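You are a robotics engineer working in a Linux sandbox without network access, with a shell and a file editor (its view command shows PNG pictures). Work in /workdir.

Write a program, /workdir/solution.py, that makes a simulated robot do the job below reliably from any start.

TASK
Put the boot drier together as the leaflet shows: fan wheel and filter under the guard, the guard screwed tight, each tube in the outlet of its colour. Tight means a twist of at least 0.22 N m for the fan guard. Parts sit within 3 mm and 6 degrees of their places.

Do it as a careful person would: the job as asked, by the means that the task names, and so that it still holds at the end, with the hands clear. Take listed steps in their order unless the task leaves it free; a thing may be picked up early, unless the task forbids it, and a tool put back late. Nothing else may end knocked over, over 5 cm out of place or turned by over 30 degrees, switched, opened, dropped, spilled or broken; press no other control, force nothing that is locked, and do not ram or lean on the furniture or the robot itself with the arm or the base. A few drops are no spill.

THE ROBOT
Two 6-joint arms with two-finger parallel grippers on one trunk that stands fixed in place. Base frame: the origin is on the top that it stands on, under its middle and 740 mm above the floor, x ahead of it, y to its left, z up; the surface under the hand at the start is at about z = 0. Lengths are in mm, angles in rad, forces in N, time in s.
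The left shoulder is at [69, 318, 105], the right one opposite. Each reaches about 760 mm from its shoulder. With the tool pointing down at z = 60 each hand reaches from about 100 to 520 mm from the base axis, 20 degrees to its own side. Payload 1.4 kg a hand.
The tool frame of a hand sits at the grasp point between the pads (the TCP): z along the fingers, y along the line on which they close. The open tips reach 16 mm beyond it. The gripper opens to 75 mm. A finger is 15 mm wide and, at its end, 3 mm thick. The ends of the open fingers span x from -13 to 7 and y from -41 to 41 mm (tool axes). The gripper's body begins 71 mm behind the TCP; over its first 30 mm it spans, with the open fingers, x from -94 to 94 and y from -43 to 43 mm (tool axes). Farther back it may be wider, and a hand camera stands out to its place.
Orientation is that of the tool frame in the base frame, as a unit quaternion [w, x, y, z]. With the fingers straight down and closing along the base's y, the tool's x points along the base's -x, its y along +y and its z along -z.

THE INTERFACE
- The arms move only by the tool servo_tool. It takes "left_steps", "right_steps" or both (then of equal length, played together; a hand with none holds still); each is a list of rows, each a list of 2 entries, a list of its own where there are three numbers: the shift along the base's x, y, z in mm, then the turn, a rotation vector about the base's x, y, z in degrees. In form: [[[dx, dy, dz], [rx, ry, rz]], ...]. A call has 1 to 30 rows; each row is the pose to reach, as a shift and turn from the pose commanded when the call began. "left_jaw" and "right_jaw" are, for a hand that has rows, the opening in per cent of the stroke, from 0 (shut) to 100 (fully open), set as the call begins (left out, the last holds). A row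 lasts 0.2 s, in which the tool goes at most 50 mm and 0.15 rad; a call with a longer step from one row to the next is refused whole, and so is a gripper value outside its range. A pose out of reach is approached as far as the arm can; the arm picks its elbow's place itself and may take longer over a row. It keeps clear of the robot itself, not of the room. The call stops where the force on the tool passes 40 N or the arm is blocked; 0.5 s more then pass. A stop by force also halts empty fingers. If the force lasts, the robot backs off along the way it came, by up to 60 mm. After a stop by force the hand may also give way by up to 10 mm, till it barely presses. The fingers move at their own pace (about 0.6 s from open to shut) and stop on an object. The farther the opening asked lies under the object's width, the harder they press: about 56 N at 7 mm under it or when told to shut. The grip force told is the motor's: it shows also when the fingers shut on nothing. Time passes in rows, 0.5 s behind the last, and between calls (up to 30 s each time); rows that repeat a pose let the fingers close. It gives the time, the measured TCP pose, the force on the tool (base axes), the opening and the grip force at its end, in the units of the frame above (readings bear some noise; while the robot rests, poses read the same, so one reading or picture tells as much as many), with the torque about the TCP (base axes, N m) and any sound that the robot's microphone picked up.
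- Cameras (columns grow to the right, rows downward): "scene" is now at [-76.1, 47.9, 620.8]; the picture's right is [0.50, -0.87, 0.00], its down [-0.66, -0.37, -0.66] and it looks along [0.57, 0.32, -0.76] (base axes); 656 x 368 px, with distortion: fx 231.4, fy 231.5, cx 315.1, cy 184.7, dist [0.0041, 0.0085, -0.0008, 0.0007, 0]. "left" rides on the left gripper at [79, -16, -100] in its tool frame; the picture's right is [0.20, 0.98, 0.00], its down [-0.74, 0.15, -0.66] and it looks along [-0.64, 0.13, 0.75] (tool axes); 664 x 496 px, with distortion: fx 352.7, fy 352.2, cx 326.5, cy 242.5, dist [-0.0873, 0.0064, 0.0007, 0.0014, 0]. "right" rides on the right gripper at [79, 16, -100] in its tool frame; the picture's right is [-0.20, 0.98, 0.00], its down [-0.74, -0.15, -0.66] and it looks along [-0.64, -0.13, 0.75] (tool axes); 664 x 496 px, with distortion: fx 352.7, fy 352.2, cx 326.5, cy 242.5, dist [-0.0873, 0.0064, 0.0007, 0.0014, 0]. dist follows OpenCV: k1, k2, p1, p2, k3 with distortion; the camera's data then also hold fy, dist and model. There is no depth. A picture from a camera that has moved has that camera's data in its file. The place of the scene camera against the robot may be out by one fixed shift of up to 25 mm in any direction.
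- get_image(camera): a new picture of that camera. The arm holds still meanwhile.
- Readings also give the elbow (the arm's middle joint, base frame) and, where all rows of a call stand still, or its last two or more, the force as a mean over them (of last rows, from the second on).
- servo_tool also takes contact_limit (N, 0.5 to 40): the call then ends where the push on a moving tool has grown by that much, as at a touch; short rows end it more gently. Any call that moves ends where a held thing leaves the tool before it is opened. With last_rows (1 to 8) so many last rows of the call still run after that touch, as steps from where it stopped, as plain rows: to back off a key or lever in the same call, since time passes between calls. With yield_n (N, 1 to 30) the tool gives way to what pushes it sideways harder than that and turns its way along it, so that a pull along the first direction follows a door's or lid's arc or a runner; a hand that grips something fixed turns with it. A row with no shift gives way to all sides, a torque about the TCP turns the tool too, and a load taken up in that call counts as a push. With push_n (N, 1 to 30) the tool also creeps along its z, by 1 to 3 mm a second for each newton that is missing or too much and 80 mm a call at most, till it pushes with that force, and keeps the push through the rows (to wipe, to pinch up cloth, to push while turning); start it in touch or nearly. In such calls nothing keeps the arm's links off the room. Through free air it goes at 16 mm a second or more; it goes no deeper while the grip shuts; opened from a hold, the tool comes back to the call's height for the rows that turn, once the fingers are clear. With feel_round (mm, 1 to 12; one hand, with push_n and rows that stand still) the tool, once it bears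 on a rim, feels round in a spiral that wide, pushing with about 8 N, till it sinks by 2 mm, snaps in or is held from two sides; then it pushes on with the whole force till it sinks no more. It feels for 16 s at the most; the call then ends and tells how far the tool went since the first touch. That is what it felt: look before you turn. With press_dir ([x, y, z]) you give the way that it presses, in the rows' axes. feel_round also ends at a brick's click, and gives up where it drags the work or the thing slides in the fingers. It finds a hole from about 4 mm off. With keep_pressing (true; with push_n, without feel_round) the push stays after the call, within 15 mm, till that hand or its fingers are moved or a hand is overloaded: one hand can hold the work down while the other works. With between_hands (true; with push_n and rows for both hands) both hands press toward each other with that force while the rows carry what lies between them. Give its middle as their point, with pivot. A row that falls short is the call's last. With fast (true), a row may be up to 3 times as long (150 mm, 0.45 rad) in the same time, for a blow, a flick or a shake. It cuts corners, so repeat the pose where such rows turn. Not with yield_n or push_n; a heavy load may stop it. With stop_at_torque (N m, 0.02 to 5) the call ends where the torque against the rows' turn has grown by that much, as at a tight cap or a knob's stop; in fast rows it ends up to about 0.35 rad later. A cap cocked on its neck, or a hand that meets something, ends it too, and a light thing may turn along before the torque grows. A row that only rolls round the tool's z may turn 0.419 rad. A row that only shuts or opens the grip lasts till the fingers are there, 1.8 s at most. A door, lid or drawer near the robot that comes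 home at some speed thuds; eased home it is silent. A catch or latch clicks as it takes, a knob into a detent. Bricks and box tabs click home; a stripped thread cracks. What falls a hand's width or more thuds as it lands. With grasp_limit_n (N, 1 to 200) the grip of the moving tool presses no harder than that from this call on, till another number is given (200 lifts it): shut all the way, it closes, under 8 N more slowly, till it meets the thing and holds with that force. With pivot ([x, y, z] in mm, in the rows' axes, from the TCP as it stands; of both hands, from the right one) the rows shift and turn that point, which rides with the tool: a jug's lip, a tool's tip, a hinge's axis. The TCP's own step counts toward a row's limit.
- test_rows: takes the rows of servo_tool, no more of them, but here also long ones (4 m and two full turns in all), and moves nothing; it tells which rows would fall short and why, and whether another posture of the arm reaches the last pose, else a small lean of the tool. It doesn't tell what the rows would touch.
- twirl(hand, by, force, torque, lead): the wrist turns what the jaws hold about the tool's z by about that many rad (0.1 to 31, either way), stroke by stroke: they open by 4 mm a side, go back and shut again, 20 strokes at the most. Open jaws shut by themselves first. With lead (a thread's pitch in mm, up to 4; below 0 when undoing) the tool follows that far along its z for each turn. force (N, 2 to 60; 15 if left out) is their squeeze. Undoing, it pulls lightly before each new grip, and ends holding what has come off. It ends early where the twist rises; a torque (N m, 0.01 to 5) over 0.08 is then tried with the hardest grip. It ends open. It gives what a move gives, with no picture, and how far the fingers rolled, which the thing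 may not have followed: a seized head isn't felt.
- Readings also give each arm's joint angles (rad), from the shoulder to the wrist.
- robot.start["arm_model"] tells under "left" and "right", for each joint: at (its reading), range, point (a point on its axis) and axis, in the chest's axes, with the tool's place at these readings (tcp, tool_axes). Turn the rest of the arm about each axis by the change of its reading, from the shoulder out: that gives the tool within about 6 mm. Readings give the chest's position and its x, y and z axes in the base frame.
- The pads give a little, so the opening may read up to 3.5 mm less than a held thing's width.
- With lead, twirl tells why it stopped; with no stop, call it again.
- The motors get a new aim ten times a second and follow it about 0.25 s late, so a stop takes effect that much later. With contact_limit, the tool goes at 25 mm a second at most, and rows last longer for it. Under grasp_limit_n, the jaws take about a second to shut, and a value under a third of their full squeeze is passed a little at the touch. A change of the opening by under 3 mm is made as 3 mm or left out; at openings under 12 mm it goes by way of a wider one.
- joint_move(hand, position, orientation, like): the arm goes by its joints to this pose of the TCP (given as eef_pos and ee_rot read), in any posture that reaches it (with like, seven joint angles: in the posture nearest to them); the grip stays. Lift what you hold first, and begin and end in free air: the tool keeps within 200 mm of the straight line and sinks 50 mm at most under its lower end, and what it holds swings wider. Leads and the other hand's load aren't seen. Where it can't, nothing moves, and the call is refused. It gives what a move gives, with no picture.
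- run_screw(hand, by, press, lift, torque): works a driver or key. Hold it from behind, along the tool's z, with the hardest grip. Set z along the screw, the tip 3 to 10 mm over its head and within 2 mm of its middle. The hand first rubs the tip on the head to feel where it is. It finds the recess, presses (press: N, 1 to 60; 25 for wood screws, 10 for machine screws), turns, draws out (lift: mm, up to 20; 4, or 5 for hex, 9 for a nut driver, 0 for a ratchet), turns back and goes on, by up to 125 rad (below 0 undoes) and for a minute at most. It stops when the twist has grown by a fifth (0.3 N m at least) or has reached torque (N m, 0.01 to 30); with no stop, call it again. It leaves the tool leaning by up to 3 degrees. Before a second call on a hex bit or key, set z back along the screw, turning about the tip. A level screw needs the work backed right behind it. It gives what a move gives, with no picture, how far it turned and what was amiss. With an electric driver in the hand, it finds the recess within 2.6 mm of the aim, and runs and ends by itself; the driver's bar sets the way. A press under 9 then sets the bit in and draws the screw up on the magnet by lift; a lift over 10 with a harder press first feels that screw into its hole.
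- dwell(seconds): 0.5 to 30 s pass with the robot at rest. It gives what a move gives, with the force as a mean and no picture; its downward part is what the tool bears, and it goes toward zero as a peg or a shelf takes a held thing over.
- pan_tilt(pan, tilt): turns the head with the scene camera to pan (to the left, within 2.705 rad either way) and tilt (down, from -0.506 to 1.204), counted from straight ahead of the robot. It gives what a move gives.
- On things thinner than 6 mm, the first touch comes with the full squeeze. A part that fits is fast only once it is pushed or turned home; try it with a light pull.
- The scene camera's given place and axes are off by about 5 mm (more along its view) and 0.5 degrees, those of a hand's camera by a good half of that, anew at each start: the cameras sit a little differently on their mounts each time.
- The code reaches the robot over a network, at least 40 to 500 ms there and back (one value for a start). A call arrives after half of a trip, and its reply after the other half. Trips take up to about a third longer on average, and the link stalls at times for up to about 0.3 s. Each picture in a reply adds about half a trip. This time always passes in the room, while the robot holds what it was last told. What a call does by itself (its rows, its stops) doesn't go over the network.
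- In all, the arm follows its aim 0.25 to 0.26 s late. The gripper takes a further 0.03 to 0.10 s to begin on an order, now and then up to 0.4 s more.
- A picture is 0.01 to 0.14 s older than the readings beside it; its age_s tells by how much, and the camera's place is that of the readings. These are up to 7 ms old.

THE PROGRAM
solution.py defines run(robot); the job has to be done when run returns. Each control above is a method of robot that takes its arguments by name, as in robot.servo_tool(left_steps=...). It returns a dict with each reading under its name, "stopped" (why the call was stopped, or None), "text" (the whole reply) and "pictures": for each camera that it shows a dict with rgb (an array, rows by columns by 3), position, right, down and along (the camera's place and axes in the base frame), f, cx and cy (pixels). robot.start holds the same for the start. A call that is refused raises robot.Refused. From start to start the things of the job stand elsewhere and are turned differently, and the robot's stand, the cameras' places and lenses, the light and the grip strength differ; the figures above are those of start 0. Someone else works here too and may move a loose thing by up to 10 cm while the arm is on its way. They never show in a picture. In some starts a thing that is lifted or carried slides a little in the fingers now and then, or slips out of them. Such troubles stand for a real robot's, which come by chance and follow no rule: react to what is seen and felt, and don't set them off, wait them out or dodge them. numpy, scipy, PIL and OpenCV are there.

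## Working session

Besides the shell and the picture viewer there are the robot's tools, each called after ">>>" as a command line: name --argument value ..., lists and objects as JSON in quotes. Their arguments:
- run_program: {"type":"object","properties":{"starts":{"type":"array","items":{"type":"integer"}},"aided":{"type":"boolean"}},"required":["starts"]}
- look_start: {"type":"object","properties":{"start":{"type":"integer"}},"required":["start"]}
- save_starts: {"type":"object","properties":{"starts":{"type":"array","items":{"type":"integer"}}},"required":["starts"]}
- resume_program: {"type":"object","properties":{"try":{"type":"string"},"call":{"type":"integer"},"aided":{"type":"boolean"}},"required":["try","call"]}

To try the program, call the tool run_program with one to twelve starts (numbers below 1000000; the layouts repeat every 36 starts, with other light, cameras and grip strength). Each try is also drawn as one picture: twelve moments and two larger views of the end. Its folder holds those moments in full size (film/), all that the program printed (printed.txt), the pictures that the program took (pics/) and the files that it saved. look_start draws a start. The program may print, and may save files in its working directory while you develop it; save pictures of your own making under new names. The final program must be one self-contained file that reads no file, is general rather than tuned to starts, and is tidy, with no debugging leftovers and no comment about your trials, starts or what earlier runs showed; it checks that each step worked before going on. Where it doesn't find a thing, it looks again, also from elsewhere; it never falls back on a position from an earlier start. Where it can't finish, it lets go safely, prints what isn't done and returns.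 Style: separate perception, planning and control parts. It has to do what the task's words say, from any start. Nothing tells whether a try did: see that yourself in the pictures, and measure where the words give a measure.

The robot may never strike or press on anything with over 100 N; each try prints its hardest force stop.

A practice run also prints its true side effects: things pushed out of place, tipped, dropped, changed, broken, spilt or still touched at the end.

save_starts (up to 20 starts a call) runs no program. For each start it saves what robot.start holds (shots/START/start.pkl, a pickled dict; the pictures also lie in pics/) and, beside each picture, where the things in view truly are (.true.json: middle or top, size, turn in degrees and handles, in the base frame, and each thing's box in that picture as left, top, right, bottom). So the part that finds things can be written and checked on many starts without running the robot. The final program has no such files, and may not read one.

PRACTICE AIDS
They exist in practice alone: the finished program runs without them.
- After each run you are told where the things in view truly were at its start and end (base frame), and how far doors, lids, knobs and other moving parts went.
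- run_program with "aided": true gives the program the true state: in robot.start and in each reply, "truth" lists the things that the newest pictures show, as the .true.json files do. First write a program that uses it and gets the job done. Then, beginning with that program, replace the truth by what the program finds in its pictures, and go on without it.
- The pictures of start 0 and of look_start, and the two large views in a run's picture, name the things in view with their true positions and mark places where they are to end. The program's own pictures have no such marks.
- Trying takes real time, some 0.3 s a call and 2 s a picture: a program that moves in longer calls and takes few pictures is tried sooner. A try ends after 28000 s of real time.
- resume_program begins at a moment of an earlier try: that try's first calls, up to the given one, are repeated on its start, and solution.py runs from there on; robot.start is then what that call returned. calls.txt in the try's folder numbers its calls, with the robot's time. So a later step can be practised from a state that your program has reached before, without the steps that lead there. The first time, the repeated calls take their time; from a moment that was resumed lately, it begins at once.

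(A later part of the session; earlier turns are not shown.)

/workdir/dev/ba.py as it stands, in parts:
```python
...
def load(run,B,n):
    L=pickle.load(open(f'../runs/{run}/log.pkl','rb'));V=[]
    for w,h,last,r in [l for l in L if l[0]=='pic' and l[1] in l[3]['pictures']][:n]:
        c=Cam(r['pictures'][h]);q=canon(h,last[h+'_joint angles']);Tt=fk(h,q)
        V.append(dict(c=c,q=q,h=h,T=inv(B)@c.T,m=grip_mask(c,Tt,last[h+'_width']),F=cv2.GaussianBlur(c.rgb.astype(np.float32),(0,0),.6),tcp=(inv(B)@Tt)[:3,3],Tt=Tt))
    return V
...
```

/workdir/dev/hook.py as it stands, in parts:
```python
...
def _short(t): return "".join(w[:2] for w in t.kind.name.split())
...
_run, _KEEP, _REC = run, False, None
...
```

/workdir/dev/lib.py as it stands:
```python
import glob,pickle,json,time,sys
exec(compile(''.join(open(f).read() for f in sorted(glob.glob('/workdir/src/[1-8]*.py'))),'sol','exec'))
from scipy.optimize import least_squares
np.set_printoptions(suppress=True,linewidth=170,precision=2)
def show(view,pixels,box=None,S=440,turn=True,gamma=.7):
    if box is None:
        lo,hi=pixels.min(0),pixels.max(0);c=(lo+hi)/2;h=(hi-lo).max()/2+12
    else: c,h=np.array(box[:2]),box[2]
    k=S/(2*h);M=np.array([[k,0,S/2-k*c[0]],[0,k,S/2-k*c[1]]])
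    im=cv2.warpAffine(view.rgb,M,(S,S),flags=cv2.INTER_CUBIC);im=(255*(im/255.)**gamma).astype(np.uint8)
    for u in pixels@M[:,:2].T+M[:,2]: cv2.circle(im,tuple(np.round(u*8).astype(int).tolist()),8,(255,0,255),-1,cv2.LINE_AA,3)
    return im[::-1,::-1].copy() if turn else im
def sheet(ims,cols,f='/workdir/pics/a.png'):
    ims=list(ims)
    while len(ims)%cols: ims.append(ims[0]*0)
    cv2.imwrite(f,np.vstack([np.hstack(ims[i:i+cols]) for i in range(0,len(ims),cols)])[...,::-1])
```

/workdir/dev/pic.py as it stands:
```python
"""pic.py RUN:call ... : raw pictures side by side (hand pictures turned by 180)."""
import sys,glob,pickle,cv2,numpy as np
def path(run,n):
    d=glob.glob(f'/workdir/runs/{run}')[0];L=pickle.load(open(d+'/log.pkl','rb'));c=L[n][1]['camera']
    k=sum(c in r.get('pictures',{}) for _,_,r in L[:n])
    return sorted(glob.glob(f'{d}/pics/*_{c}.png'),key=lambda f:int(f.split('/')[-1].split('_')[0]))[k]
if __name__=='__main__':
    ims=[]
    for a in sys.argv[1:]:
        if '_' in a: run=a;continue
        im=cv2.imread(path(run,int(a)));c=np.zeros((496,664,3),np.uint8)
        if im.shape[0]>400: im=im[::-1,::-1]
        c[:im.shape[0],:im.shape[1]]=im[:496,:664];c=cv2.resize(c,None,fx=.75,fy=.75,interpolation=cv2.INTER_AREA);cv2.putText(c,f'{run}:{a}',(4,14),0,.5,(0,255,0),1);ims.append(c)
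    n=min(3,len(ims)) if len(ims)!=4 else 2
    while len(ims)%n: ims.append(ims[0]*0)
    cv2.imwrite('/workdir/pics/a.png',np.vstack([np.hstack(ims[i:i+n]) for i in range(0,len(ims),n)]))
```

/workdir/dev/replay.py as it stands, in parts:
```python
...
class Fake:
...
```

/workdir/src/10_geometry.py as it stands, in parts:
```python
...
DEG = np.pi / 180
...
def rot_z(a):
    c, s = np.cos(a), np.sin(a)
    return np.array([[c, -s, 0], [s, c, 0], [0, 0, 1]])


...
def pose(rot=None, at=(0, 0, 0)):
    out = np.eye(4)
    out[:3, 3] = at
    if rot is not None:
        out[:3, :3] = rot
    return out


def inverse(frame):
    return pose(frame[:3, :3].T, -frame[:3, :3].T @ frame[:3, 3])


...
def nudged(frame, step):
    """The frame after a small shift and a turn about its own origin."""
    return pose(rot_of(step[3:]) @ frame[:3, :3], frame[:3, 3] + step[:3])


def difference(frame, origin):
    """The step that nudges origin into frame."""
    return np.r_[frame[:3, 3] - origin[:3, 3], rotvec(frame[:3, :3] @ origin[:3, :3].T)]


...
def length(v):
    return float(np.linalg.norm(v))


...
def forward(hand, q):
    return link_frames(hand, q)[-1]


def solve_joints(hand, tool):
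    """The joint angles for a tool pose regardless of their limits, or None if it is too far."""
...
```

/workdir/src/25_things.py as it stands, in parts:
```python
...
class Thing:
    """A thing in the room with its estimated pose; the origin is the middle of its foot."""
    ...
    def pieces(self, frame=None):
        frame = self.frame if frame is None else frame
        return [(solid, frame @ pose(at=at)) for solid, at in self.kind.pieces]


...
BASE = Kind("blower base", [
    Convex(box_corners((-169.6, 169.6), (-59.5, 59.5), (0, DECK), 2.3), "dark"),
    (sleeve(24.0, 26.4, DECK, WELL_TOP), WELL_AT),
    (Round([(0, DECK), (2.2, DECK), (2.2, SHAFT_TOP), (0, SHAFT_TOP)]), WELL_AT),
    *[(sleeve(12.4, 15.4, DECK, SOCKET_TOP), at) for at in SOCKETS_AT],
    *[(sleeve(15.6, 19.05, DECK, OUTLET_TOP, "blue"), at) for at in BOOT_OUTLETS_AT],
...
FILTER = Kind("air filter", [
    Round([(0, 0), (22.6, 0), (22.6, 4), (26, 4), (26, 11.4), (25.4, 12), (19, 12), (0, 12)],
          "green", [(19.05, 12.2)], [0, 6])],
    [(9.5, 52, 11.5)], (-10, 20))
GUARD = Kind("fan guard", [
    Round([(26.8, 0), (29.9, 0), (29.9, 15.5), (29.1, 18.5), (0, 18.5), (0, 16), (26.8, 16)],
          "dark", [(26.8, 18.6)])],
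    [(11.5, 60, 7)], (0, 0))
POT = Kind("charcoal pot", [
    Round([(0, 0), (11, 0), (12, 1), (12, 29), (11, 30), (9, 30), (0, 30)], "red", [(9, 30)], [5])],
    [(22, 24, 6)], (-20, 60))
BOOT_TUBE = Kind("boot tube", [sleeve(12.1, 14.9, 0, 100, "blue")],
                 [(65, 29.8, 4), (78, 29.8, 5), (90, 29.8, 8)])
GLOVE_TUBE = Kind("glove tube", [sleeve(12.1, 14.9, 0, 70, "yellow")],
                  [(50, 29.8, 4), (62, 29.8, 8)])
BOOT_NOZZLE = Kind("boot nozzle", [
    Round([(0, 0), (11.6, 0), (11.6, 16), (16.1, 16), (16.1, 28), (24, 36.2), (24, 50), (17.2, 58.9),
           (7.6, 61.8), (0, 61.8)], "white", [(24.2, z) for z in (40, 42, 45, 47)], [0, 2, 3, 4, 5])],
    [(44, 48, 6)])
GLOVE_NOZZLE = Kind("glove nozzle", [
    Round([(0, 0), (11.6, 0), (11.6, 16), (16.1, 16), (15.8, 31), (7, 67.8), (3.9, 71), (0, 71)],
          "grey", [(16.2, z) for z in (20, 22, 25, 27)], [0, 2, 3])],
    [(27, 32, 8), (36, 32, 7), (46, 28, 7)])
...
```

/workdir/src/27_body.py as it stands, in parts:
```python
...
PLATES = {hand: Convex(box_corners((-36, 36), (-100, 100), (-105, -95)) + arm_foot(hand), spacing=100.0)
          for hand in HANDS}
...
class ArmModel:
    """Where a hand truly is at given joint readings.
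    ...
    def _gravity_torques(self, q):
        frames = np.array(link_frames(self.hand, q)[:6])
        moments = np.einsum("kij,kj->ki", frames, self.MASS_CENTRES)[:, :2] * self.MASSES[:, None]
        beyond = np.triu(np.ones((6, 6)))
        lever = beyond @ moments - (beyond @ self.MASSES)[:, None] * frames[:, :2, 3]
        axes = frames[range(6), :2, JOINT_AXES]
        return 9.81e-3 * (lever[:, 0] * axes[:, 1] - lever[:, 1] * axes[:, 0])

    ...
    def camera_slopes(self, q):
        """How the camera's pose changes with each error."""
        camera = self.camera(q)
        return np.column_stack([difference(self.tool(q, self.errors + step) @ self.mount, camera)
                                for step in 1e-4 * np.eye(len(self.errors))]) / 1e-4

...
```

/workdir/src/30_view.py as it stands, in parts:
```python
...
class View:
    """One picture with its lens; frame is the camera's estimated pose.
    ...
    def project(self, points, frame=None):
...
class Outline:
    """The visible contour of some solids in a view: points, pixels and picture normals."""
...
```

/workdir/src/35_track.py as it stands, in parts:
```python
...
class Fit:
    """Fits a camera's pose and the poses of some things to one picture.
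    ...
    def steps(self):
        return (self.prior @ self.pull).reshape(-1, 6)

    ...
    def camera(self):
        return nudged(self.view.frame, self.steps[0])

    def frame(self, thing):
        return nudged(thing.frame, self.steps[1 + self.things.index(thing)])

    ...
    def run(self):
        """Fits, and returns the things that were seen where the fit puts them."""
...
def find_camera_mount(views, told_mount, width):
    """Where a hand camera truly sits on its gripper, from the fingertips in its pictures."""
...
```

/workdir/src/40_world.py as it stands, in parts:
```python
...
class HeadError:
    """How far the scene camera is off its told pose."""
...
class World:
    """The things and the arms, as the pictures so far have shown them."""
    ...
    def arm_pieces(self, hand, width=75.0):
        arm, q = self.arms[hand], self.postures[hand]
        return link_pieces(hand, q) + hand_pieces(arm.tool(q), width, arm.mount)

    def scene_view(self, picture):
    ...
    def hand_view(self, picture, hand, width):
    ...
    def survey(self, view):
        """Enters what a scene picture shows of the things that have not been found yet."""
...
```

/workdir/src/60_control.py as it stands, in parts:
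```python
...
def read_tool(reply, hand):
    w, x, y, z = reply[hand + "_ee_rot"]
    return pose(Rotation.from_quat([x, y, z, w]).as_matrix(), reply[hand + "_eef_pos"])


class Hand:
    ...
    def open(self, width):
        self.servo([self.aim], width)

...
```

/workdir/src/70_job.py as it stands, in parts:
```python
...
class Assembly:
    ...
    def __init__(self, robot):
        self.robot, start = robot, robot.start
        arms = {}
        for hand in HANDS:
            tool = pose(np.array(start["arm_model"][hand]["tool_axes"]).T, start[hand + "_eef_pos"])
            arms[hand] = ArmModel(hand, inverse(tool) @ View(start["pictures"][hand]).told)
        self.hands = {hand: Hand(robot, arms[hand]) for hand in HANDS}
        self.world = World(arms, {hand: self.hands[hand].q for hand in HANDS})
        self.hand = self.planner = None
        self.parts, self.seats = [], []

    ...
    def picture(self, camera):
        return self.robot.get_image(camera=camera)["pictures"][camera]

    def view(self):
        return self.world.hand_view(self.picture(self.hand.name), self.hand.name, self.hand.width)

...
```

View /workdir/pics/a.png

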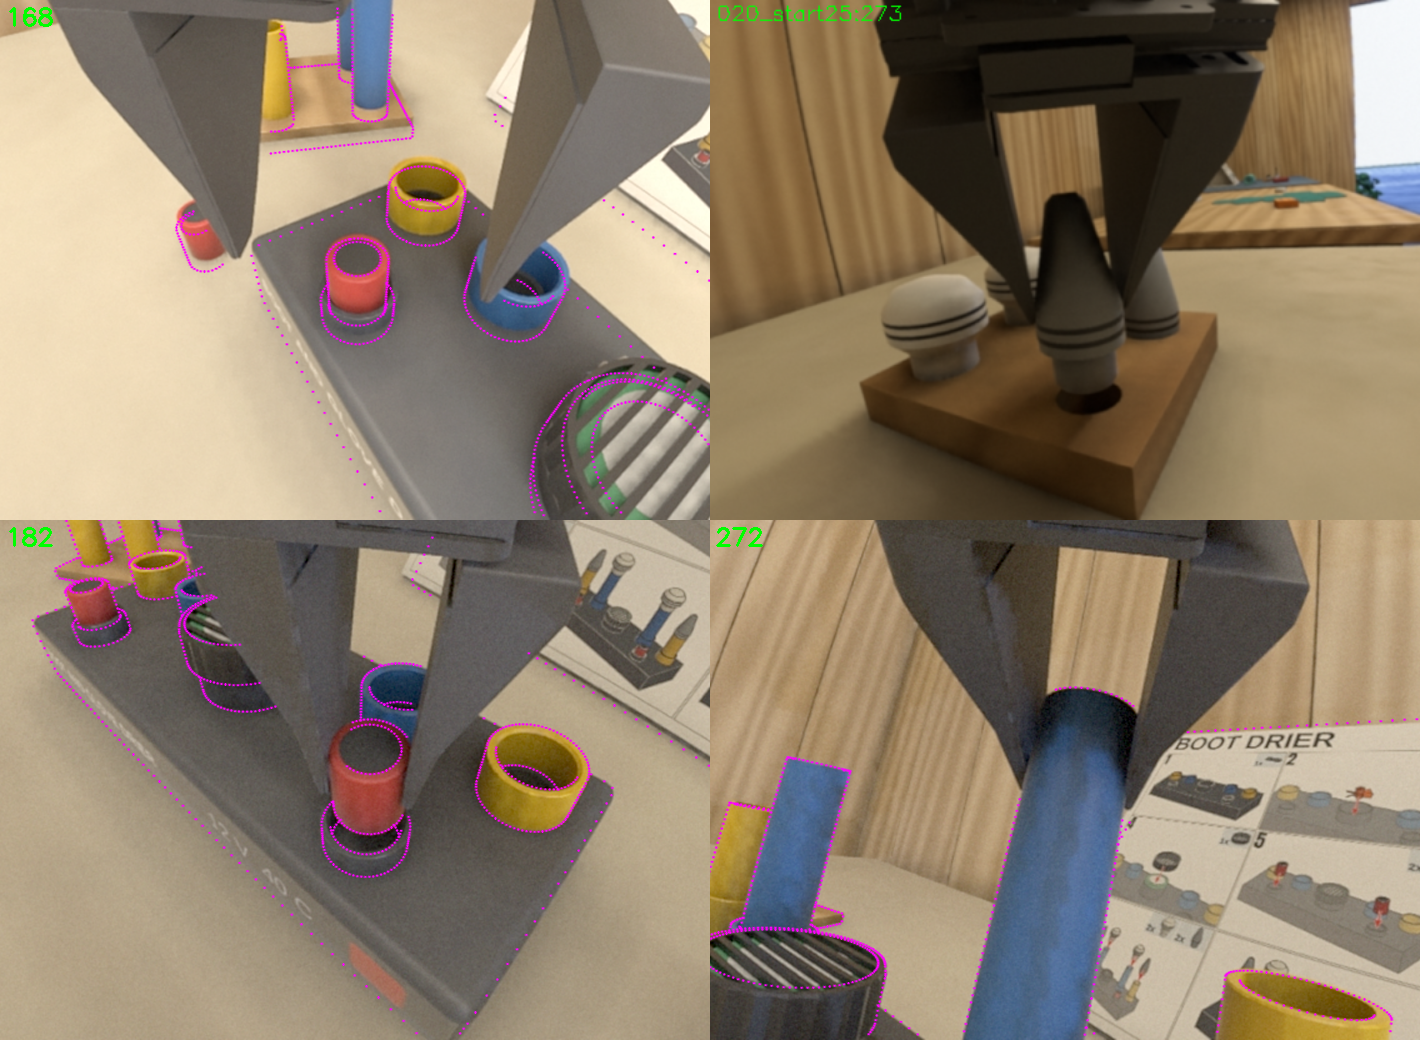

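```bash
cd /workdir && python - <<'E'
import pickle,numpy as np
np.set_printoptions(suppress=True,linewidth=200,precision=3)
L=pickle.load(open('runs/020_start8/log.pkl','rb'))
for n in list(range(181,188))+list(range(192,199)):
    nm,kw,r=L[n]
    if nm=='servo_tool': print(n,np.array(kw['left_steps'][-1]).ravel().round(1),np.array(r['left_joint angles']),r['left_contact_force'],r['left_torque'],[(t['centre'],t['tilt']) for t in r['truth'] if t['name']=='charcoal pot' and t['centre'][0]<400])
E
awk '/tightened/{f=1} f{print} /does not sit/{exit}' runs/020_start13/notes.txt | grep -v "servo\|slack" | cut -c1-170
```

```text
181 [142.2 -58.8  45.6  -1.1  -7.9 -14.7] [0.41  0.171 0.    1.77  1.094 1.585 0.08 ] [-1.5, 0.6, -1.2] [-0.01, 0.01, -0.02] [([333.0, 180.0, 76.0], 7)]
183 [ 0.7  0.2 -5.4 -0.1 -0.2 -0.3] [0.412 0.171 0.    1.784 1.065 1.585 0.073] [1.8, -0.4, 2.4] [-0.06, 0.02, 0.04] [([336.0, 179.0, 72.0], 8)]
184 [-0.7  1.  -0.6  0.   0.   0. ] [0.41  0.171 0.    1.785 1.065 1.585 0.072] [2.0, 0.0, 0.9] [0.01, 0.03, 0.02] [([336.0, 179.0, 72.0], 8)]
185 [ -0.8  -0.3 -10.9   2.4   8.3  -0. ] [0.405 0.286 0.    1.656 1.199 1.574 0.063] [-0.5, -0.3, 5.9] [-0.07, -0.1, -0.02] [([335.0, 179.0, 72.0], 1)]
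186 [0. 0. 0. 0. 0. 0.] [0.403 0.284 0.    1.656 1.199 1.567 0.059] [0.1, 0.5, 5.1] [-0.07, -0.09, 0.0] [([335.0, 179.0, 72.0], 1)]
187 [ 2.6 -1.5 12.2 -0.7 -1.6 -0.2] [0.401 0.284 0.    1.656 1.203 1.566 0.056] [-0.6, 0.3, -1.3] [-0.03, -0.04, 0.03] [([335.0, 179.0, 72.0], 1)]
192 [ 0.6  0.8 -0.1  0.   0.   0. ] [0.41  0.169 0.    1.787 1.07  1.585 0.07 ] [3.2, -1.6, 2.4] [0.05, 0.06, 0.0] [([334.0, 179.0, 71.0], 7)]
193 [ -2.1  -0.1 -11.3   2.4   8.3  -0. ] [0.401 0.278 0.    1.667 1.194 1.569 0.061] [-2.0, -0.4, 5.7] [-0.02, -0.17, 0.04] [([334.0, 179.0, 72.0], 1)]
194 [0. 0. 0. 0. 0. 0.] [0.4   0.305 0.    1.681 1.183 1.562 0.061] [-0.7, 0.0, 0.7] [-0.02, 0.02, 0.0] [([332.0, 180.0, 60.0], 1)]
195 [ 0.3 -0.3 -3.2 -0.2 -0.4  0. ] [0.4   0.298 0.    1.689 1.173 1.562 0.061] [0.4, 0.3, 2.3] [0.0, 0.01, -0.02] [([332.0, 180.0, 60.0], 0)]
196 [0. 0. 0. 0. 0. 0.] [0.4   0.297 0.    1.693 1.166 1.555 0.063] [1.5, -1.5, 1.5] [0.02, 0.06, -0.01] [([332.0, 180.0, 60.0], 0)]
197 [ 0.5 -1.8 33.3 -0.7 -0.3  0.1] [0.396 0.283 0.    1.599 1.272 1.552 0.059] [3.0, -1.4, 0.0] [0.05, -0.04, 0.06] [([332.0, 180.0, 60.0], 0)]
198 [-14.5   2.9  17.   -1.6  -5.6  -9.3] [ 0.433  0.138  0.     1.686  1.23   1.564 -0.065] [4.8, -1.5, 2.6] [0.01, 0.03, 0.02] [([332.0, 180.0, 60.0], 0)]
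  tightened True [-0.2  0.2 -7.7] 1.93 T[28.6 -8.  -5.5] 0
== charcoal pot cost 0.93 tilt 20.00 h 27.64
149 pic left
    cam [-0.1 -0.5  0.4] [ 0.2 -0.   0.1] blba:2.2 chpo:1.8 chpo:1.8 aifi:0.5 fagu:1.4
152 pic left
    cam [ 0.5 -0.   0. ] [0.  0.1 0.2] blba:2.0 chpo:1.6 chpo:1.7 fagu:1.4
156 pic left
    held True [-0.5 -0.2 -0. ] [ 0.1 -0.7 -0.1]
    cam [-0.2 -0.1 -0.2] [ 0.  -0.1  0. ] blba:1.6 aifi:0.7 fagu:1.1
158 pic left
    held True [-0.   0.1 -0.1] [-0.2 -0.1  0. ]
    cam [-0.1  1.9  1.3] [-0.1  0.1 -0.1] blba:1.8 botu:1.6 chpo:1.6
  entry 8.00 [-1.  -0.   0.2] [ 3.9 -4.5 14.6]
  swept [-0.1 -0.7  2.6] T[29.4 -7.9  2.1] 1
  pressed [ 0.3 -0.4  3.4] T[29.4 -7.9  2.1] 0
  stirred [ 0.2 -0.7  2.4] T[29.4 -7.9  2.1] 0
  pressed [-0.8 -1.9  3.3] T[29.4 -8.9  2.1] 0
  stirred [ 0.1 -1.2  2.7] T[29.4 -8.9  2.1] 0
168 pic left
    cam [-1.   0.4 -0.4] [ 0.1 -0.   0.4] blba:1.0[2.3 1.1 0. ] gltu:1.2 botu:1.5 chpo:0.3 fagu:0.9[2.3 1.1 0. ] chpo:1.3[3.4 1.  4. ]
  placed True [-0.5  0.2  4. ] 2.79 T[25.6 -8.7  0.1] 0
!! MISHAP the charcoal pot does not sit in its place
```

```bash
cd /workdir && cat > dev/dbg.py <<'E'
"""dbg.py RUN CALL: pickles nothing; replays to CALL and traces the Fit there."""
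import sys
run_,call=sys.argv[1],int(sys.argv[2])
s=open('/workdir/dev/replay.py').read()
pre,post=s.split('try: run(Fake())')
exec(pre)
_sv,_sl=Fit._solve,Fit._slide
def sv(f,b):
    _sv(f,b)
    if len(_REC.log)-1==call: print('  solve cam',f.steps[0,:3],f.steps[0,3:]/DEG,_short(f.things[0]),f.steps[1,:3],round(f.steps[1,5]/DEG,1))
def sl(f,t,p):
    r=_sl(f,t,p)
    if len(_REC.log)-1==call: print('slide',_short(t),p[0][0].colour,round(r[0],2),None if r[1] is None else (r[2]-f.view.project(r[1]),r[2]))
    return r
Fit._solve,Fit._slide=sv,sl
exec('try: run(Fake())'+post)
E
python dev/dbg.py 020_start13 168 | head -50
```

```text
slide blba blue 1.16 (array([-3.5,  8.4]), array([198.6, 178.3]))
slide blba blue 0.0 None
slide blba yellow 1.25 (array([-3.1,  6.5]), array([275.2, 254.8]))
slide blba yellow 0.0 None
slide gltu yellow 1.21 (array([-1.8,  4.1]), array([385.6, 347.1]))
slide botu blue 1.33 (array([-1.7,  0.1]), array([319.3, 354.3]))
slide chpo red 0.82 (array([-4.1,  4.8]), array([459.9, 225.8]))
slide aifi green 0.86 (array([-7.1, 15. ]), array([95.1, 88.6]))
slide fagu dark 0.82 (array([-6.8, -3.8]), array([101.7,  67.2]))
slide chpo red 1.49 (array([-2.6, 14.4]), array([329.4, 203.9]))
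  solve cam [-0.4  0.5 -1.2] [0.1 0.2 0.1] blba [ 1.6 -0.9  0. ] -0.2
  solve cam [-0.4  0.4 -1.2] [0.1 0.2 0.1] blba [ 1.9 -0.9  0. ] -0.2
  solve cam [-0.5  0.4 -1. ] [0.1 0.1 0.1] blba [ 2.3 -0.7  0. ] -0.2
  solve cam [-0.6  0.4 -0.8] [0.  0.1 0.1] blba [ 2.8 -0.5  0. ] -0.3
  solve cam [-1.9  0.6 -1.4] [-0.1 -0.1  0.2] blba [ 2.8 -0.5  0. ] -0.3
  solve cam [-2.7  1.1 -2. ] [-0.2 -0.3  0.5] blba [3.1 0.1 0. ] 0.1
  solve cam [-3.4  1.6 -2.1] [-0.2 -0.4  0.4] blba [2.6 0.5 0. ] 0.1
  solve cam [-3.6  1.7 -2.2] [-0.2 -0.4  0.4] blba [2.4 0.7 0. ] 0.2
  solve cam [-3.1  1.6 -1.9] [-0.2 -0.2  0.4] blba [2.8 0.4 0. ] 0.3
  solve cam [-2.9  1.4 -1.5] [-0.2 -0.1  0.4] blba [2.8 0.1 0. ] 0.4
  solve cam [ 0.2  0.1 -1.1] [0.  0.2 0.1] blba [ 0.5 -0.6  0. ] -0.6
  solve cam [ 0.2  0.  -1.1] [0.  0.2 0.1] blba [ 0.6 -0.7  0. ] -0.6
  solve cam [ 0.1  0.  -1. ] [0.  0.2 0.1] blba [ 0.8 -0.6  0. ] -0.6
  solve cam [-0.1  0.1 -0.7] [0.  0.1 0.1] blba [ 1.4 -0.4  0. ] -0.6
  solve cam [ 1.2  0.9 -1.2] [-0.2  0.   0. ] blba [ 3.6 -0.2 -0. ] -0.6
  solve cam [ 1.   0.9 -1.7] [-0.3 -0.1  0. ] blba [ 3.9 -0.3  0. ] -0.6
  solve cam [ 0.5  0.7 -2. ] [-0.2 -0.1  0.2] blba [3.6 0.1 0. ] -0.5
  solve cam [-0.1  0.4 -2.1] [-0.1 -0.2  0.2] blba [3.2 0.1 0. ] -0.5
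  solve cam [-0.4  0.3 -1.9] [ 0.1 -0.1  0.3] blba [2.9 0.4 0. ] -0.4
  solve cam [-0.6  0.4 -1.8] [ 0.1 -0.1  0.3] blba [2.9 0.5 0. ] -0.3
  solve cam [-0.4  0.2 -0.4] [-0.   0.1  0.1] blba [2.2 0.5 0. ] -0.5
  solve cam [-0.3  0.1 -0.4] [-0.   0.1  0.1] blba [2.2 0.4 0. ] -0.5
  solve cam [-0.3  0.1 -0.4] [-0.   0.1  0.1] blba [2.1 0.4 0. ] -0.5
  solve cam [-0.3  0.1 -0.3] [-0.   0.1  0.1] blba [2.  0.4 0. ] -0.5
  solve cam [-0.2  0.3 -0.5] [-0.1 -0.1  0.1] blba [ 2.9  0.3 -0. ] -0.7
  solve cam [-0.6  0.5 -0.5] [-0.1 -0.1  0.3] blba [2.4 0.5 0. ] -0.5
  solve cam [-0.9  0.5 -0.5] [ 0.  -0.1  0.4] blba [2.3 0.9 0. ] -0.3
  solve cam [-1.   0.5 -0.5] [ 0.  -0.1  0.4] blba [2.3 1.  0. ] -0.3
  solve cam [-1.   0.4 -0.4] [ 0.1 -0.   0.4] blba [2.3 1.1 0. ] -0.3
  solve cam [-1.   0.4 -0.4] [ 0.1 -0.   0.4] blba [2.3 1.1 0. ] -0.3
calls 169 mishaps {'charcoal pot does not sit in its place': 1}
```

```bash
cd /workdir/dev && cat > cal.py <<'E'
from lib import *
import lib;lib.note=lambda *a:None
from pic import path
KS={k.name:k for k in (BASE,FILTER,GUARD,POT,BOOT_TUBE,GLOVE_TUBE,BOOT_NOZZLE,GLOVE_NOZZLE)}
class R: pass
for run in sys.argv[1:]:
    d=f'/workdir/runs/{run}';L=pickle.load(open(d+'/log.pkl','rb'))
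    h=[kw['camera'] for nm,kw,r in L if nm=='get_image' and kw['camera']!='scene'][0];st=L[0][2]
    files=sorted(glob.glob(f'{d}/pics/*_{h}.png'),key=lambda f:int(f.split('/')[-1].split('_')[0]))
    ns=[n for n,(nm,kw,r) in enumerate(L) if h in r.get('pictures',{})]
    pics={n:dict(L[n][2]['pictures'][h],rgb=cv2.imread(f)[...,::-1].copy()) for n,f in zip(ns,files)}
    tool=pose(np.array(st['arm_model'][h]['tool_axes']).T,st[h+'_eef_pos']);arm=ArmModel(h,inverse(tool)@View(pics[0]).told)
    arm.mount=find_camera_mount([View(pics[n]) for n in ns[1:4]],arm.told_mount,75.)
    w=World({h:arm},{h:None});out=[];off=np.zeros(6);B=None;good=0
    for n in ns[1:]:
        width=[L[k][2][h+'_width'] for k in range(n) if h+'_width' in L[k][2]][-1]
        v=w.hand_view(pics[n],h,width);q=w.postures[h];things=[];others=[]
        for t in L[n][2].get('truth') or L[n-1][2]['truth']:
            k=KS.get(t['name'])
            if k is BASE: B=pose(rot_z(t['yaw']*DEG),t['centre'][:2]+[0])
            elif k and t['tilt']<2: things.append(Thing(k,pose(None,t['centre'][:2]+[t['centre'][2]-k.height/2])))
        if B is None: continue
        things=[Thing(BASE,B)]+things;bl=[p for t in things for p in t.pieces()]
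        v.frame=forward(h,q+off)@arm.mount
        things=[t for t in things if length(t.middle-v.frame[:3,3])<430 and Outline(v,v.frame,t.pieces(),bl).share>(.15 if t.kind is BASE else .4)]
        if not things or things[0].kind is not BASE: continue
        sp=np.r_[np.repeat([5,1.5*DEG] if good else [15,4*DEG],3),[.01,.01,.01,1e-4,1e-4,1e-4],np.tile([.5,.5,.5,.01,.01,0],len(things)-1)]
        f=Fit(v,things,np.diag(sp**2));seen=f.run()
        if things[0] in seen and f.quality[things[0]][0]>.6:
            q2=solve_joints(h,f.camera@inverse(arm.mount))
            if q2 is None: continue
            off=q2-q;good+=1;C=np.linalg.inv(f.information+np.diag(1/(sp**2+1e-12)))[:6,:6]
            out.append((n,q,f.camera,C,width,arm._gravity_torques(q),off,pics[n].get('age_s')))
    pickle.dump((h,arm.mount,out),open(f'cal_{run}.pkl','wb'));print(run,len(ns),len(out))
E
(python cal.py 020_start13 020_start4 019_start0 020_start8 & python cal.py 020_start25 020_start21 019_start27; wait); python - <<'E'
import pickle,glob,numpy as np,cv2
fs=sorted(glob.glob('cal_*.pkl'));W=230;im=np.full((W*len(fs)*2//3+10,W*6,3),255,np.uint8);H=W*2//3
for i,f in enumerate(fs):
    h,m,out=pickle.load(open(f,'rb'));T=np.array([o[5] for o in out]);O=np.degrees([o[6] for o in out]);Q=np.array([o[1] for o in out])
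    for j in range(6):
        x=T[:,j] if j in(1,2,3,4) else Q[:,j];y=O[:,j]-np.median(O[:,j])
        cv2.rectangle(im,(j*W,i*H),(j*W+W,i*H+H),(0,0,0));cv2.putText(im,f'{f[4:-4]} J{j+1} {x.min():.1f}..{x.max():.1f} m{np.median(O[:,j]):.1f}',(j*W+2,i*H+11),0,.36,(0,0,0))
        for g in(-1,0,1): cv2.line(im,(j*W,int(i*H+H/2-g*H/5)),(j*W+W,int(i*H+H/2-g*H/5)),(210,210,210))
        for a,b,o in zip(x,y,out): cv2.circle(im,(int(j*W+10+(a-x.min())/np.ptp(x)*(W-20)),int(i*H+H/2-np.clip(b,-2.4,2.4)*H/5)),2,(0,0,255) if o[4]<70 else (255,0,0),-1)
cv2.imwrite('../pics/a.png',im)
E
```

```text
020_start25 78 31
020_start21 75 25
019_start27 80 42
020_start13 39 21
020_start4 76 39
019_start0 74 30
020_start8 59 27
```

View /workdir/pics/a.png

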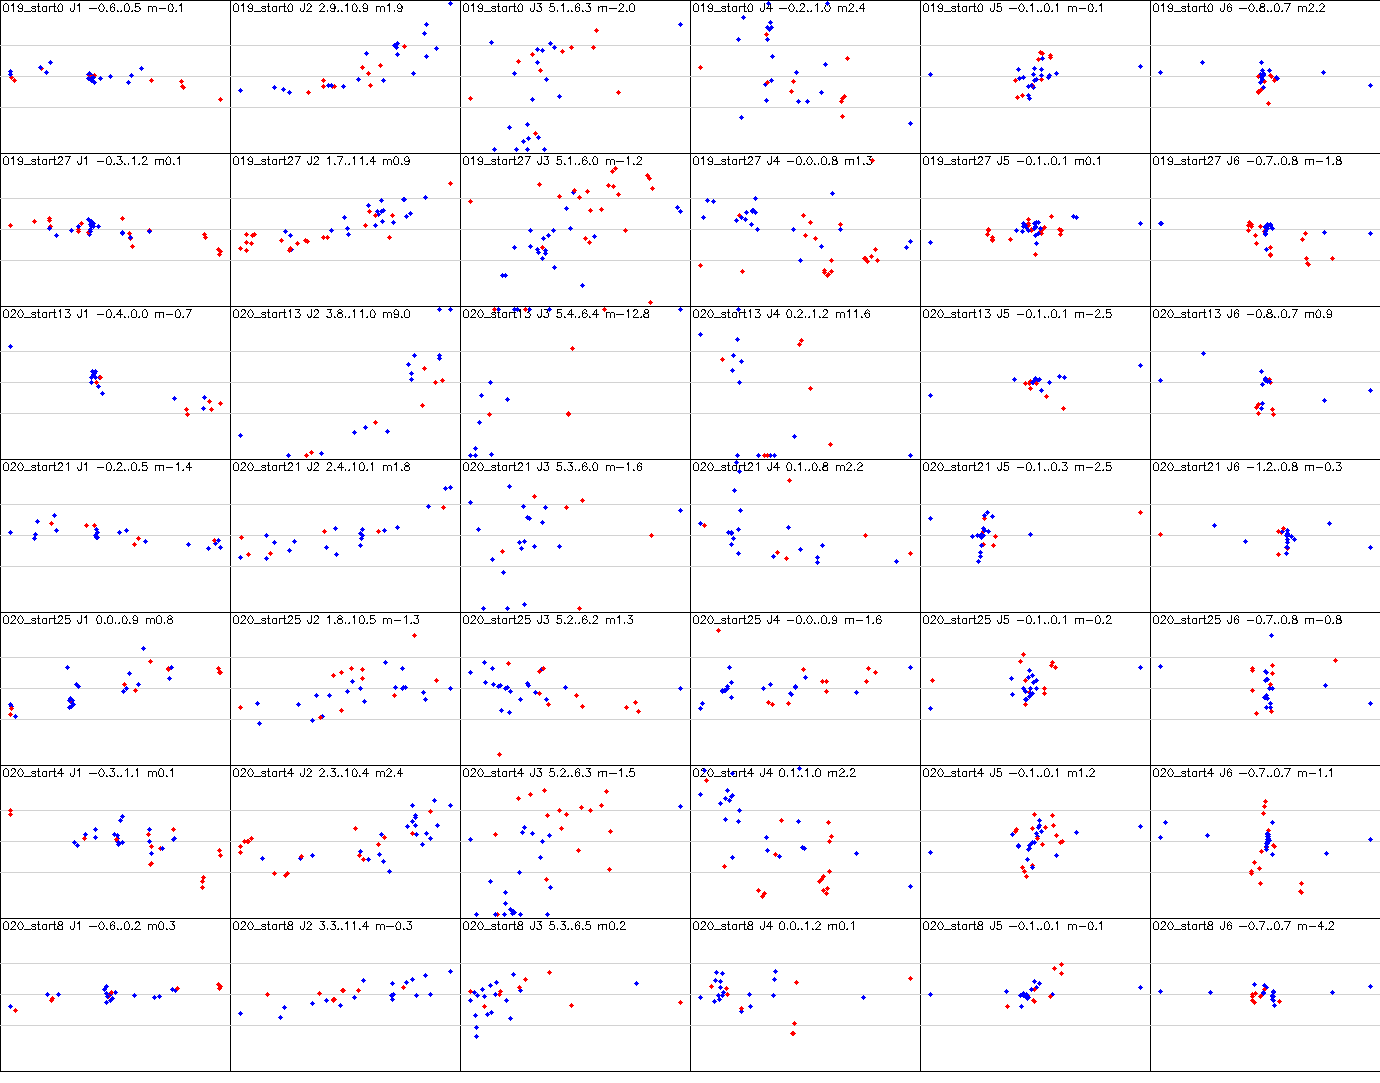

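```bash
cd /workdir/dev && cat > cal2.py <<'E'
from lib import *
np.set_printoptions(precision=1)
for f in sorted(glob.glob('cal_*.pkl')):
    h,m,out=pickle.load(open(f,'rb'))
    D=[]
    for n,q,cam,C,w,T,off,age in out:
        d=difference(cam@inverse(m),forward(h,q));Rz=rot_z(q[0]);D.append(np.r_[d[:3]@Rz,d[3:]@Rz/DEG])
    D=np.array(D);print(f[4:-4],h,'mean',D.mean(0),'sd',D.std(0))
    if '13' in f:
        for o,d in zip(out,D): print('   ',o[0],o[1].round(2).tolist(),d)
E
python cal2.py
```

```text
019_start0 left mean [-1.2  1.1 -1.5  0.5  2.3 -2.3] sd [1.  2.2 1.9 0.5 0.4 0.2]
019_start27 right mean [-0.9 -1.5 -1.  -0.5  1.2  1.9] sd [1.4 1.4 1.4 0.4 0.4 0.2]
020_start13 left mean [-2.6  2.2 -9.4  2.6  7.9 -0.8] sd [1.8 3.8 4.  0.2 0.4 0.4]
    7 [-0.24, 0.12, 1.47, 1.27, -0.01, -0.05] [-1.7  3.  -7.4  2.5  7.6 -1.1]
    9 [-0.24, 0.29, 1.31, 1.21, -0.14, -0.75] [ -2.3   2.8 -10.5   2.1   8.   -0.9]
    11 [-0.23, -0.03, 1.7, 1.16, 0.21, 0.69] [ -0.8   3.4 -10.5   3.    7.3  -0.9]
    13 [-0.25, -0.31, 2.2, 0.51, 0.02, -0.06] [  2.    5.5 -23.6   2.7   7.7   0.1]
    15 [-0.44, 0.24, 1.55, 1.12, -0.0, -0.45] [-2.3 11.1 -7.3  2.5  8.1 -0.9]
    17 [-0.06, 0.63, 1.01, 1.28, 0.07, 0.38] [-3.6 -1.9 -6.2  2.5  7.6 -1.1]
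    28 [-0.23, 0.28, 1.55, 0.83, 0.05, -0.0] [ -0.8   5.  -14.7   2.9   8.3  -0.3]
    37 [-0.25, 0.48, 1.22, 1.21, 0.05, -0.03] [-1.4  5.3 -6.9  2.7  8.5 -0.9]
    39 [-0.04, 0.05, 2.0, 0.79, 0.05, 0.03] [-2.7 -1.9 -9.6  2.5  7.4 -0.9]
    46 [-0.04, 0.08, 2.07, 0.69, 0.05, 0.02] [-2.  -1.1 -9.5  2.5  7.4 -0.9]
    56 [-0.25, 0.5, 1.12, 1.29, 0.04, -0.03] [-2.2  5.6 -6.9  2.6  7.9 -0.8]
    67 [-0.24, 0.57, 1.13, 1.26, 0.05, 0.01] [-2.2  3.2 -5.4  2.6  8.  -1.2]
    76 [-0.25, 0.52, 1.08, 1.32, 0.04, -0.03] [-2.3  5.7 -7.   2.6  8.3 -1. ]
    78 [-0.25, 0.65, 0.9, 1.36, 0.04, -0.01] [-1.9  4.9 -7.6  2.5  7.7 -0.9]
    81 [-0.25, 0.65, 1.1, 1.27, 0.03, -0.0] [-2.9  4.  -4.2  2.5  8.1 -1.3]
    147 [-0.25, 0.51, 1.11, 1.31, 0.04, -0.03] [-2.7  3.4 -6.1  2.6  8.1 -1.2]
    168 [0.0, 0.7, 0.87, 1.34, 0.03, -0.05] [ -8.2  -1.6 -10.6   2.5   8.7  -1. ]
    173 [0.02, 0.5, 1.2, 1.02, 0.04, -0.08] [ -3.9  -4.9 -12.4   2.5   8.   -0.8]
    186 [0.0, 0.36, 1.29, 1.11, 0.03, -0.06] [ -4.   -2.8 -10.8   2.7   7.9  -0.7]
    198 [0.04, 0.6, 1.14, 1.01, -0.01, -0.08] [ -4.   -1.5 -10.6   3.2   8.1  -0.1]
    208 [0.02, 0.56, 1.16, 1.01, 0.02, -0.09] [-3.8 -1.8 -9.4  2.9  8.1 -0.4]
020_start21 right mean [-2.1 -0.1 -1.6  2.3  2.4 -0.6] sd [1.3 1.3 1.5 0.4 0.2 0.4]
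020_start25 right mean [ 0.9  3.7  1.4 -0.1 -1.7  1.5] sd [1.1 2.  1.3 0.4 0.4 0.2]
020_start4 right mean [-1.6 -3.9 -4.5 -1.4  2.6  0.9] sd [1.6 3.5 3.  0.6 0.4 0.1]
020_start8 left mean [-0.9 -1.5  0.8 -0.8 -0.1  4.3] sd [1.3 0.8 0.9 0.8 0.4 0.3]
```

```bash
cd /workdir/dev && cat > cal3.py <<'E'
from lib import *
np.set_printoptions(precision=1)
SP=np.r_[np.full(6,5*DEG),np.array([1e-6,.3,.3,1.5,1.5,1e-6])*DEG,np.repeat([1.5,.3*DEG],3),np.repeat([30,1*DEG],3)]
fs=sorted(glob.glob('cal_*.pkl'));W=330;H=140;im=np.full((H*len(fs),W*4,3),255,np.uint8)
for i,f in enumerate(fs):
    h,m,out=pickle.load(open(f,'rb'));arm=ArmModel(h,m);L=pickle.load(open(f'../runs/{f[4:-4]}/log.pkl','rb'))
    def res(x): return np.array([difference(o[2],arm.tool(o[1],np.r_[x*SP,np.zeros(6)])@m) for o in out])
    J=[arm.camera_slopes(o[1])[:,:6] for o in out]
    CC=[o[3]+np.diag(np.repeat([.3,.05*DEG],3)**2)+j@np.diag((np.array([.1,.1,.1,.3,.3,.3])*DEG)**2)@j.T for o,j in zip(out,J)]
    Wt=[np.linalg.inv(np.linalg.cholesky(c)) for c in CC]
    x=least_squares(lambda x:np.r_[np.concatenate([w@r for w,r in zip(Wt,res(x))]),x],np.zeros(24)).x;e=x*SP;r=res(x)
    dq=np.array([np.diag((np.array([.1,.1,.1,.3,.3,.3])*DEG)**2)@j.T@np.linalg.solve(c,rr) for j,c,rr in zip(J,CC,r)])/DEG
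    print(f[4:-4],'off',e[:6]/DEG,'sag',(e[7:11]/DEG).round(2).tolist(),'seat',e[12:15],e[15:18]/DEG,'foot',e[18:21],e[21:]/DEG,'\n     rms',r[:,:3].std(0),'dq sd',dq.std(0).round(2).tolist(),'start err',(arm.tool(solve_joints(h,read_tool(L[0][2],h)),np.r_[e,np.zeros(6)])[:3,3]-L[0][2][h+'_eef_pos']))
    prev=[]
    for o in out:
        qs=[solve_joints(h,read_tool(L[k][2],h)) for k in range(max(0,o[0]-6),o[0]) if L[k][0]=='servo_tool']
        d=np.diff(qs,axis=0);prev.append([([v for v in d[:,j] if abs(v)>.012] or [0])[-1] for j in range(6)])
    T=np.array([o[5] for o in out]);P=np.clip(prev,-.1,.1)
    for c,(xx,j,nm) in enumerate(((T[:,3],3,'tau'),(P[:,3],3,'move'),(T[:,4],4,'tau'),(P[:,4],4,'move'))):
        cv2.rectangle(im,(c*W,i*H),(c*W+W,i*H+H),(0,0,0));cv2.putText(im,f'{f[4:-4]} J{j+1} {nm} {xx.min():.1f}..{xx.max():.1f}',(c*W+2,i*H+11),0,.4,(0,0,0))
        for g in(-.5,0,.5): cv2.line(im,(c*W,int(i*H+H/2-g*H/2)),(c*W+W,int(i*H+H/2-g*H/2)),(210,210,210))
        for a,b,o in zip(xx,dq[:,j],out): cv2.circle(im,(int(c*W+10+(a-xx.min())/np.ptp(xx)*(W-20)),int(i*H+H/2-np.clip(b,-.95,.95)*H/2)),2,(0,0,255) if o[4]<70 else (255,0,0),-1)
cv2.imwrite('../pics/a.png',im)
E
python cal3.py
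```

```text
019_start0 off [-0.   0.6  0.   1.9  0.1  2.3] sag [0.08, 0.19, -0.25, -0.3] seat [-1.6  0.6 -1.6] [ 0.1  0.3 -0. ] foot [10.2 -2.1 -4.3] [-0.1 -2.2 -0. ] 
     rms [0.8 0.8 1. ] dq sd [0.07, 0.04, 0.05, 0.13, 0.16, 0.16] start err [  6.3 -10.8  -8.9]
019_start27 off [-0.  -0.5  0.8 -0.2 -0.1 -1.9] sag [0.09, 0.17, -0.11, 0.56] seat [-0.5  0.5 -1.2] [ 0.   0.6 -0. ] foot [5.4 1.1 1. ] [ 0.2 -1.  -0. ] 
     rms [0.6 0.8 1. ] dq sd [0.08, 0.04, 0.05, 0.17, 0.18, 0.13] start err [ 3.4  5.4 -4.6]
020_start13 off [ 0.1 -0.6  1.   7.9 -1.8  1.5] sag [0.05, -0.17, 0.17, 0.5] seat [-0.2  0.4  1.6] [-0.2  0.3 -0. ] foot [ 29.8 -10.4  -7.6] [ 0.3 -0.3  0. ] 
     rms [0.9 0.7 1.2] dq sd [0.08, 0.08, 0.08, 0.18, 0.17, 0.08] start err [  9.2 -35.4   0.3]
020_start21 off [-0.9  0.8  0.7  2.1 -2.5  0.1] sag [0.07, 0.03, 0.51, 0.87] seat [0.1 0.5 1.3] [-0.1  0.1 -0. ] foot [11.8 -2.1 -1. ] [-0.  -2.1 -0. ] 
     rms [0.5 0.9 0.5] dq sd [0.09, 0.04, 0.03, 0.08, 0.1, 0.13] start err [-0.2  0.4  1.7]
020_start25 off [-0.3 -0.6  0.6 -2.8 -0.6 -1.7] sag [0.1, 0.21, -0.25, 0.3] seat [-2.2  0.4 -1.5] [-0.1  0.6 -0. ] foot [-6.5  1.8  0.8] [ 0.1 -1.3 -0. ] 
     rms [0.9 0.9 0.9] dq sd [0.07, 0.05, 0.05, 0.1, 0.14, 0.16] start err [0.3 1.3 0.2]
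020_start4 off [-0.1  0.8 -0.2  1.9 -0.1 -1.1] sag [0.08, 0.23, -0.34, 0.03] seat [-0.8  0.2 -2.5] [-0.1  0.4 -0. ] foot [10.8  2.8 -5. ] [-0.2 -2.4 -0. ] 
     rms [0.7 1.  0.8] dq sd [0.08, 0.03, 0.04, 0.07, 0.14, 0.1] start err [-0.3  1.6  1.7]
020_start8 off [ 0.  -0.  -0.5 -0.2 -0.5 -4.3] sag [0.06, 0.21, -0.29, 0.09] seat [-1.1  0.2  0.2] [ 0.1  0.3 -0. ] foot [-0.6 -0.2 -0.9] [-0.5 -1.1  0. ] 
     rms [0.7 0.7 1. ] dq sd [0.05, 0.05, 0.03, 0.22, 0.12, 0.1] start err [-1.1 -1.3  0.7]
```

View /workdir/pics/a.png

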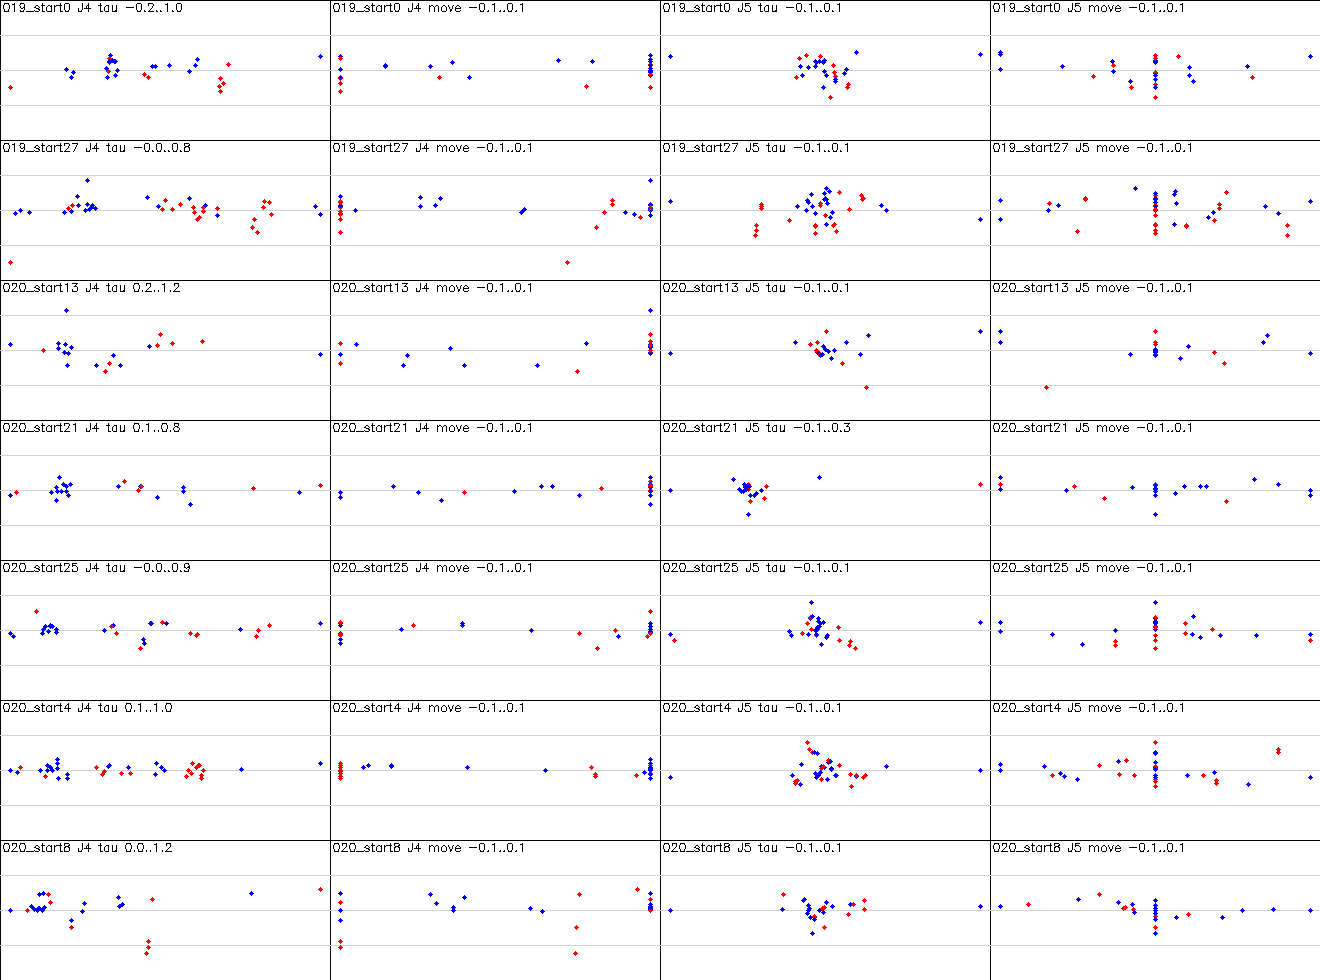

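```bash
cd /workdir/dev && cat > t.py <<'E'
from lib import *
import lib;lib.note=lambda *a:None
class R: pass
ims=[]
for s in (13,8,22):
    r=R();r.start=pickle.load(open(f'../shots/{s}/start.pkl','rb'));A=Assembly(r);w=A.world;v=w.scene_view(r.start['pictures']['scene']);w.survey(v)
    tr=[t for f in glob.glob(f'../shots/{s}/pics/*.true.json') for t in json.load(open(f))['things']]
    P=[];U=[]
    for t in w.things:
        c=[x['centre'] for x in tr if x['name']==t.kind.name]
        if c and t.kind.grips: P.append(min(c,key=lambda c:length(c-t.middle)));U.append(v.project(t.middle))
    x=least_squares(lambda x:np.r_[(v.project(np.array(P),nudged(v.told,x))-U).ravel()/.5,x/HeadError.SPREAD],np.zeros(6)).x;print(s,x[:3],x[3:]/DEG)
    v.frame=nudged(v.told,x);pcs=w.arm_pieces('left')[:3]+[(PLATES['left'],pose())]
    ims.append(show(v,Outline(v,v.frame,pcs,[]).pixels,[*v.project(np.array([60,300,70.])),70],turn=False))
sheet(ims,3)
E
python t.py
```

```text
13 [-16.77 -12.89   1.74] [ 0.01  0.22 -0.11]
8 [ -0.25 -12.3    7.71] [-0.39  0.9  -0.05]
22 [  1.77 -12.63   2.83] [-0.12  0.03 -0.03]
```

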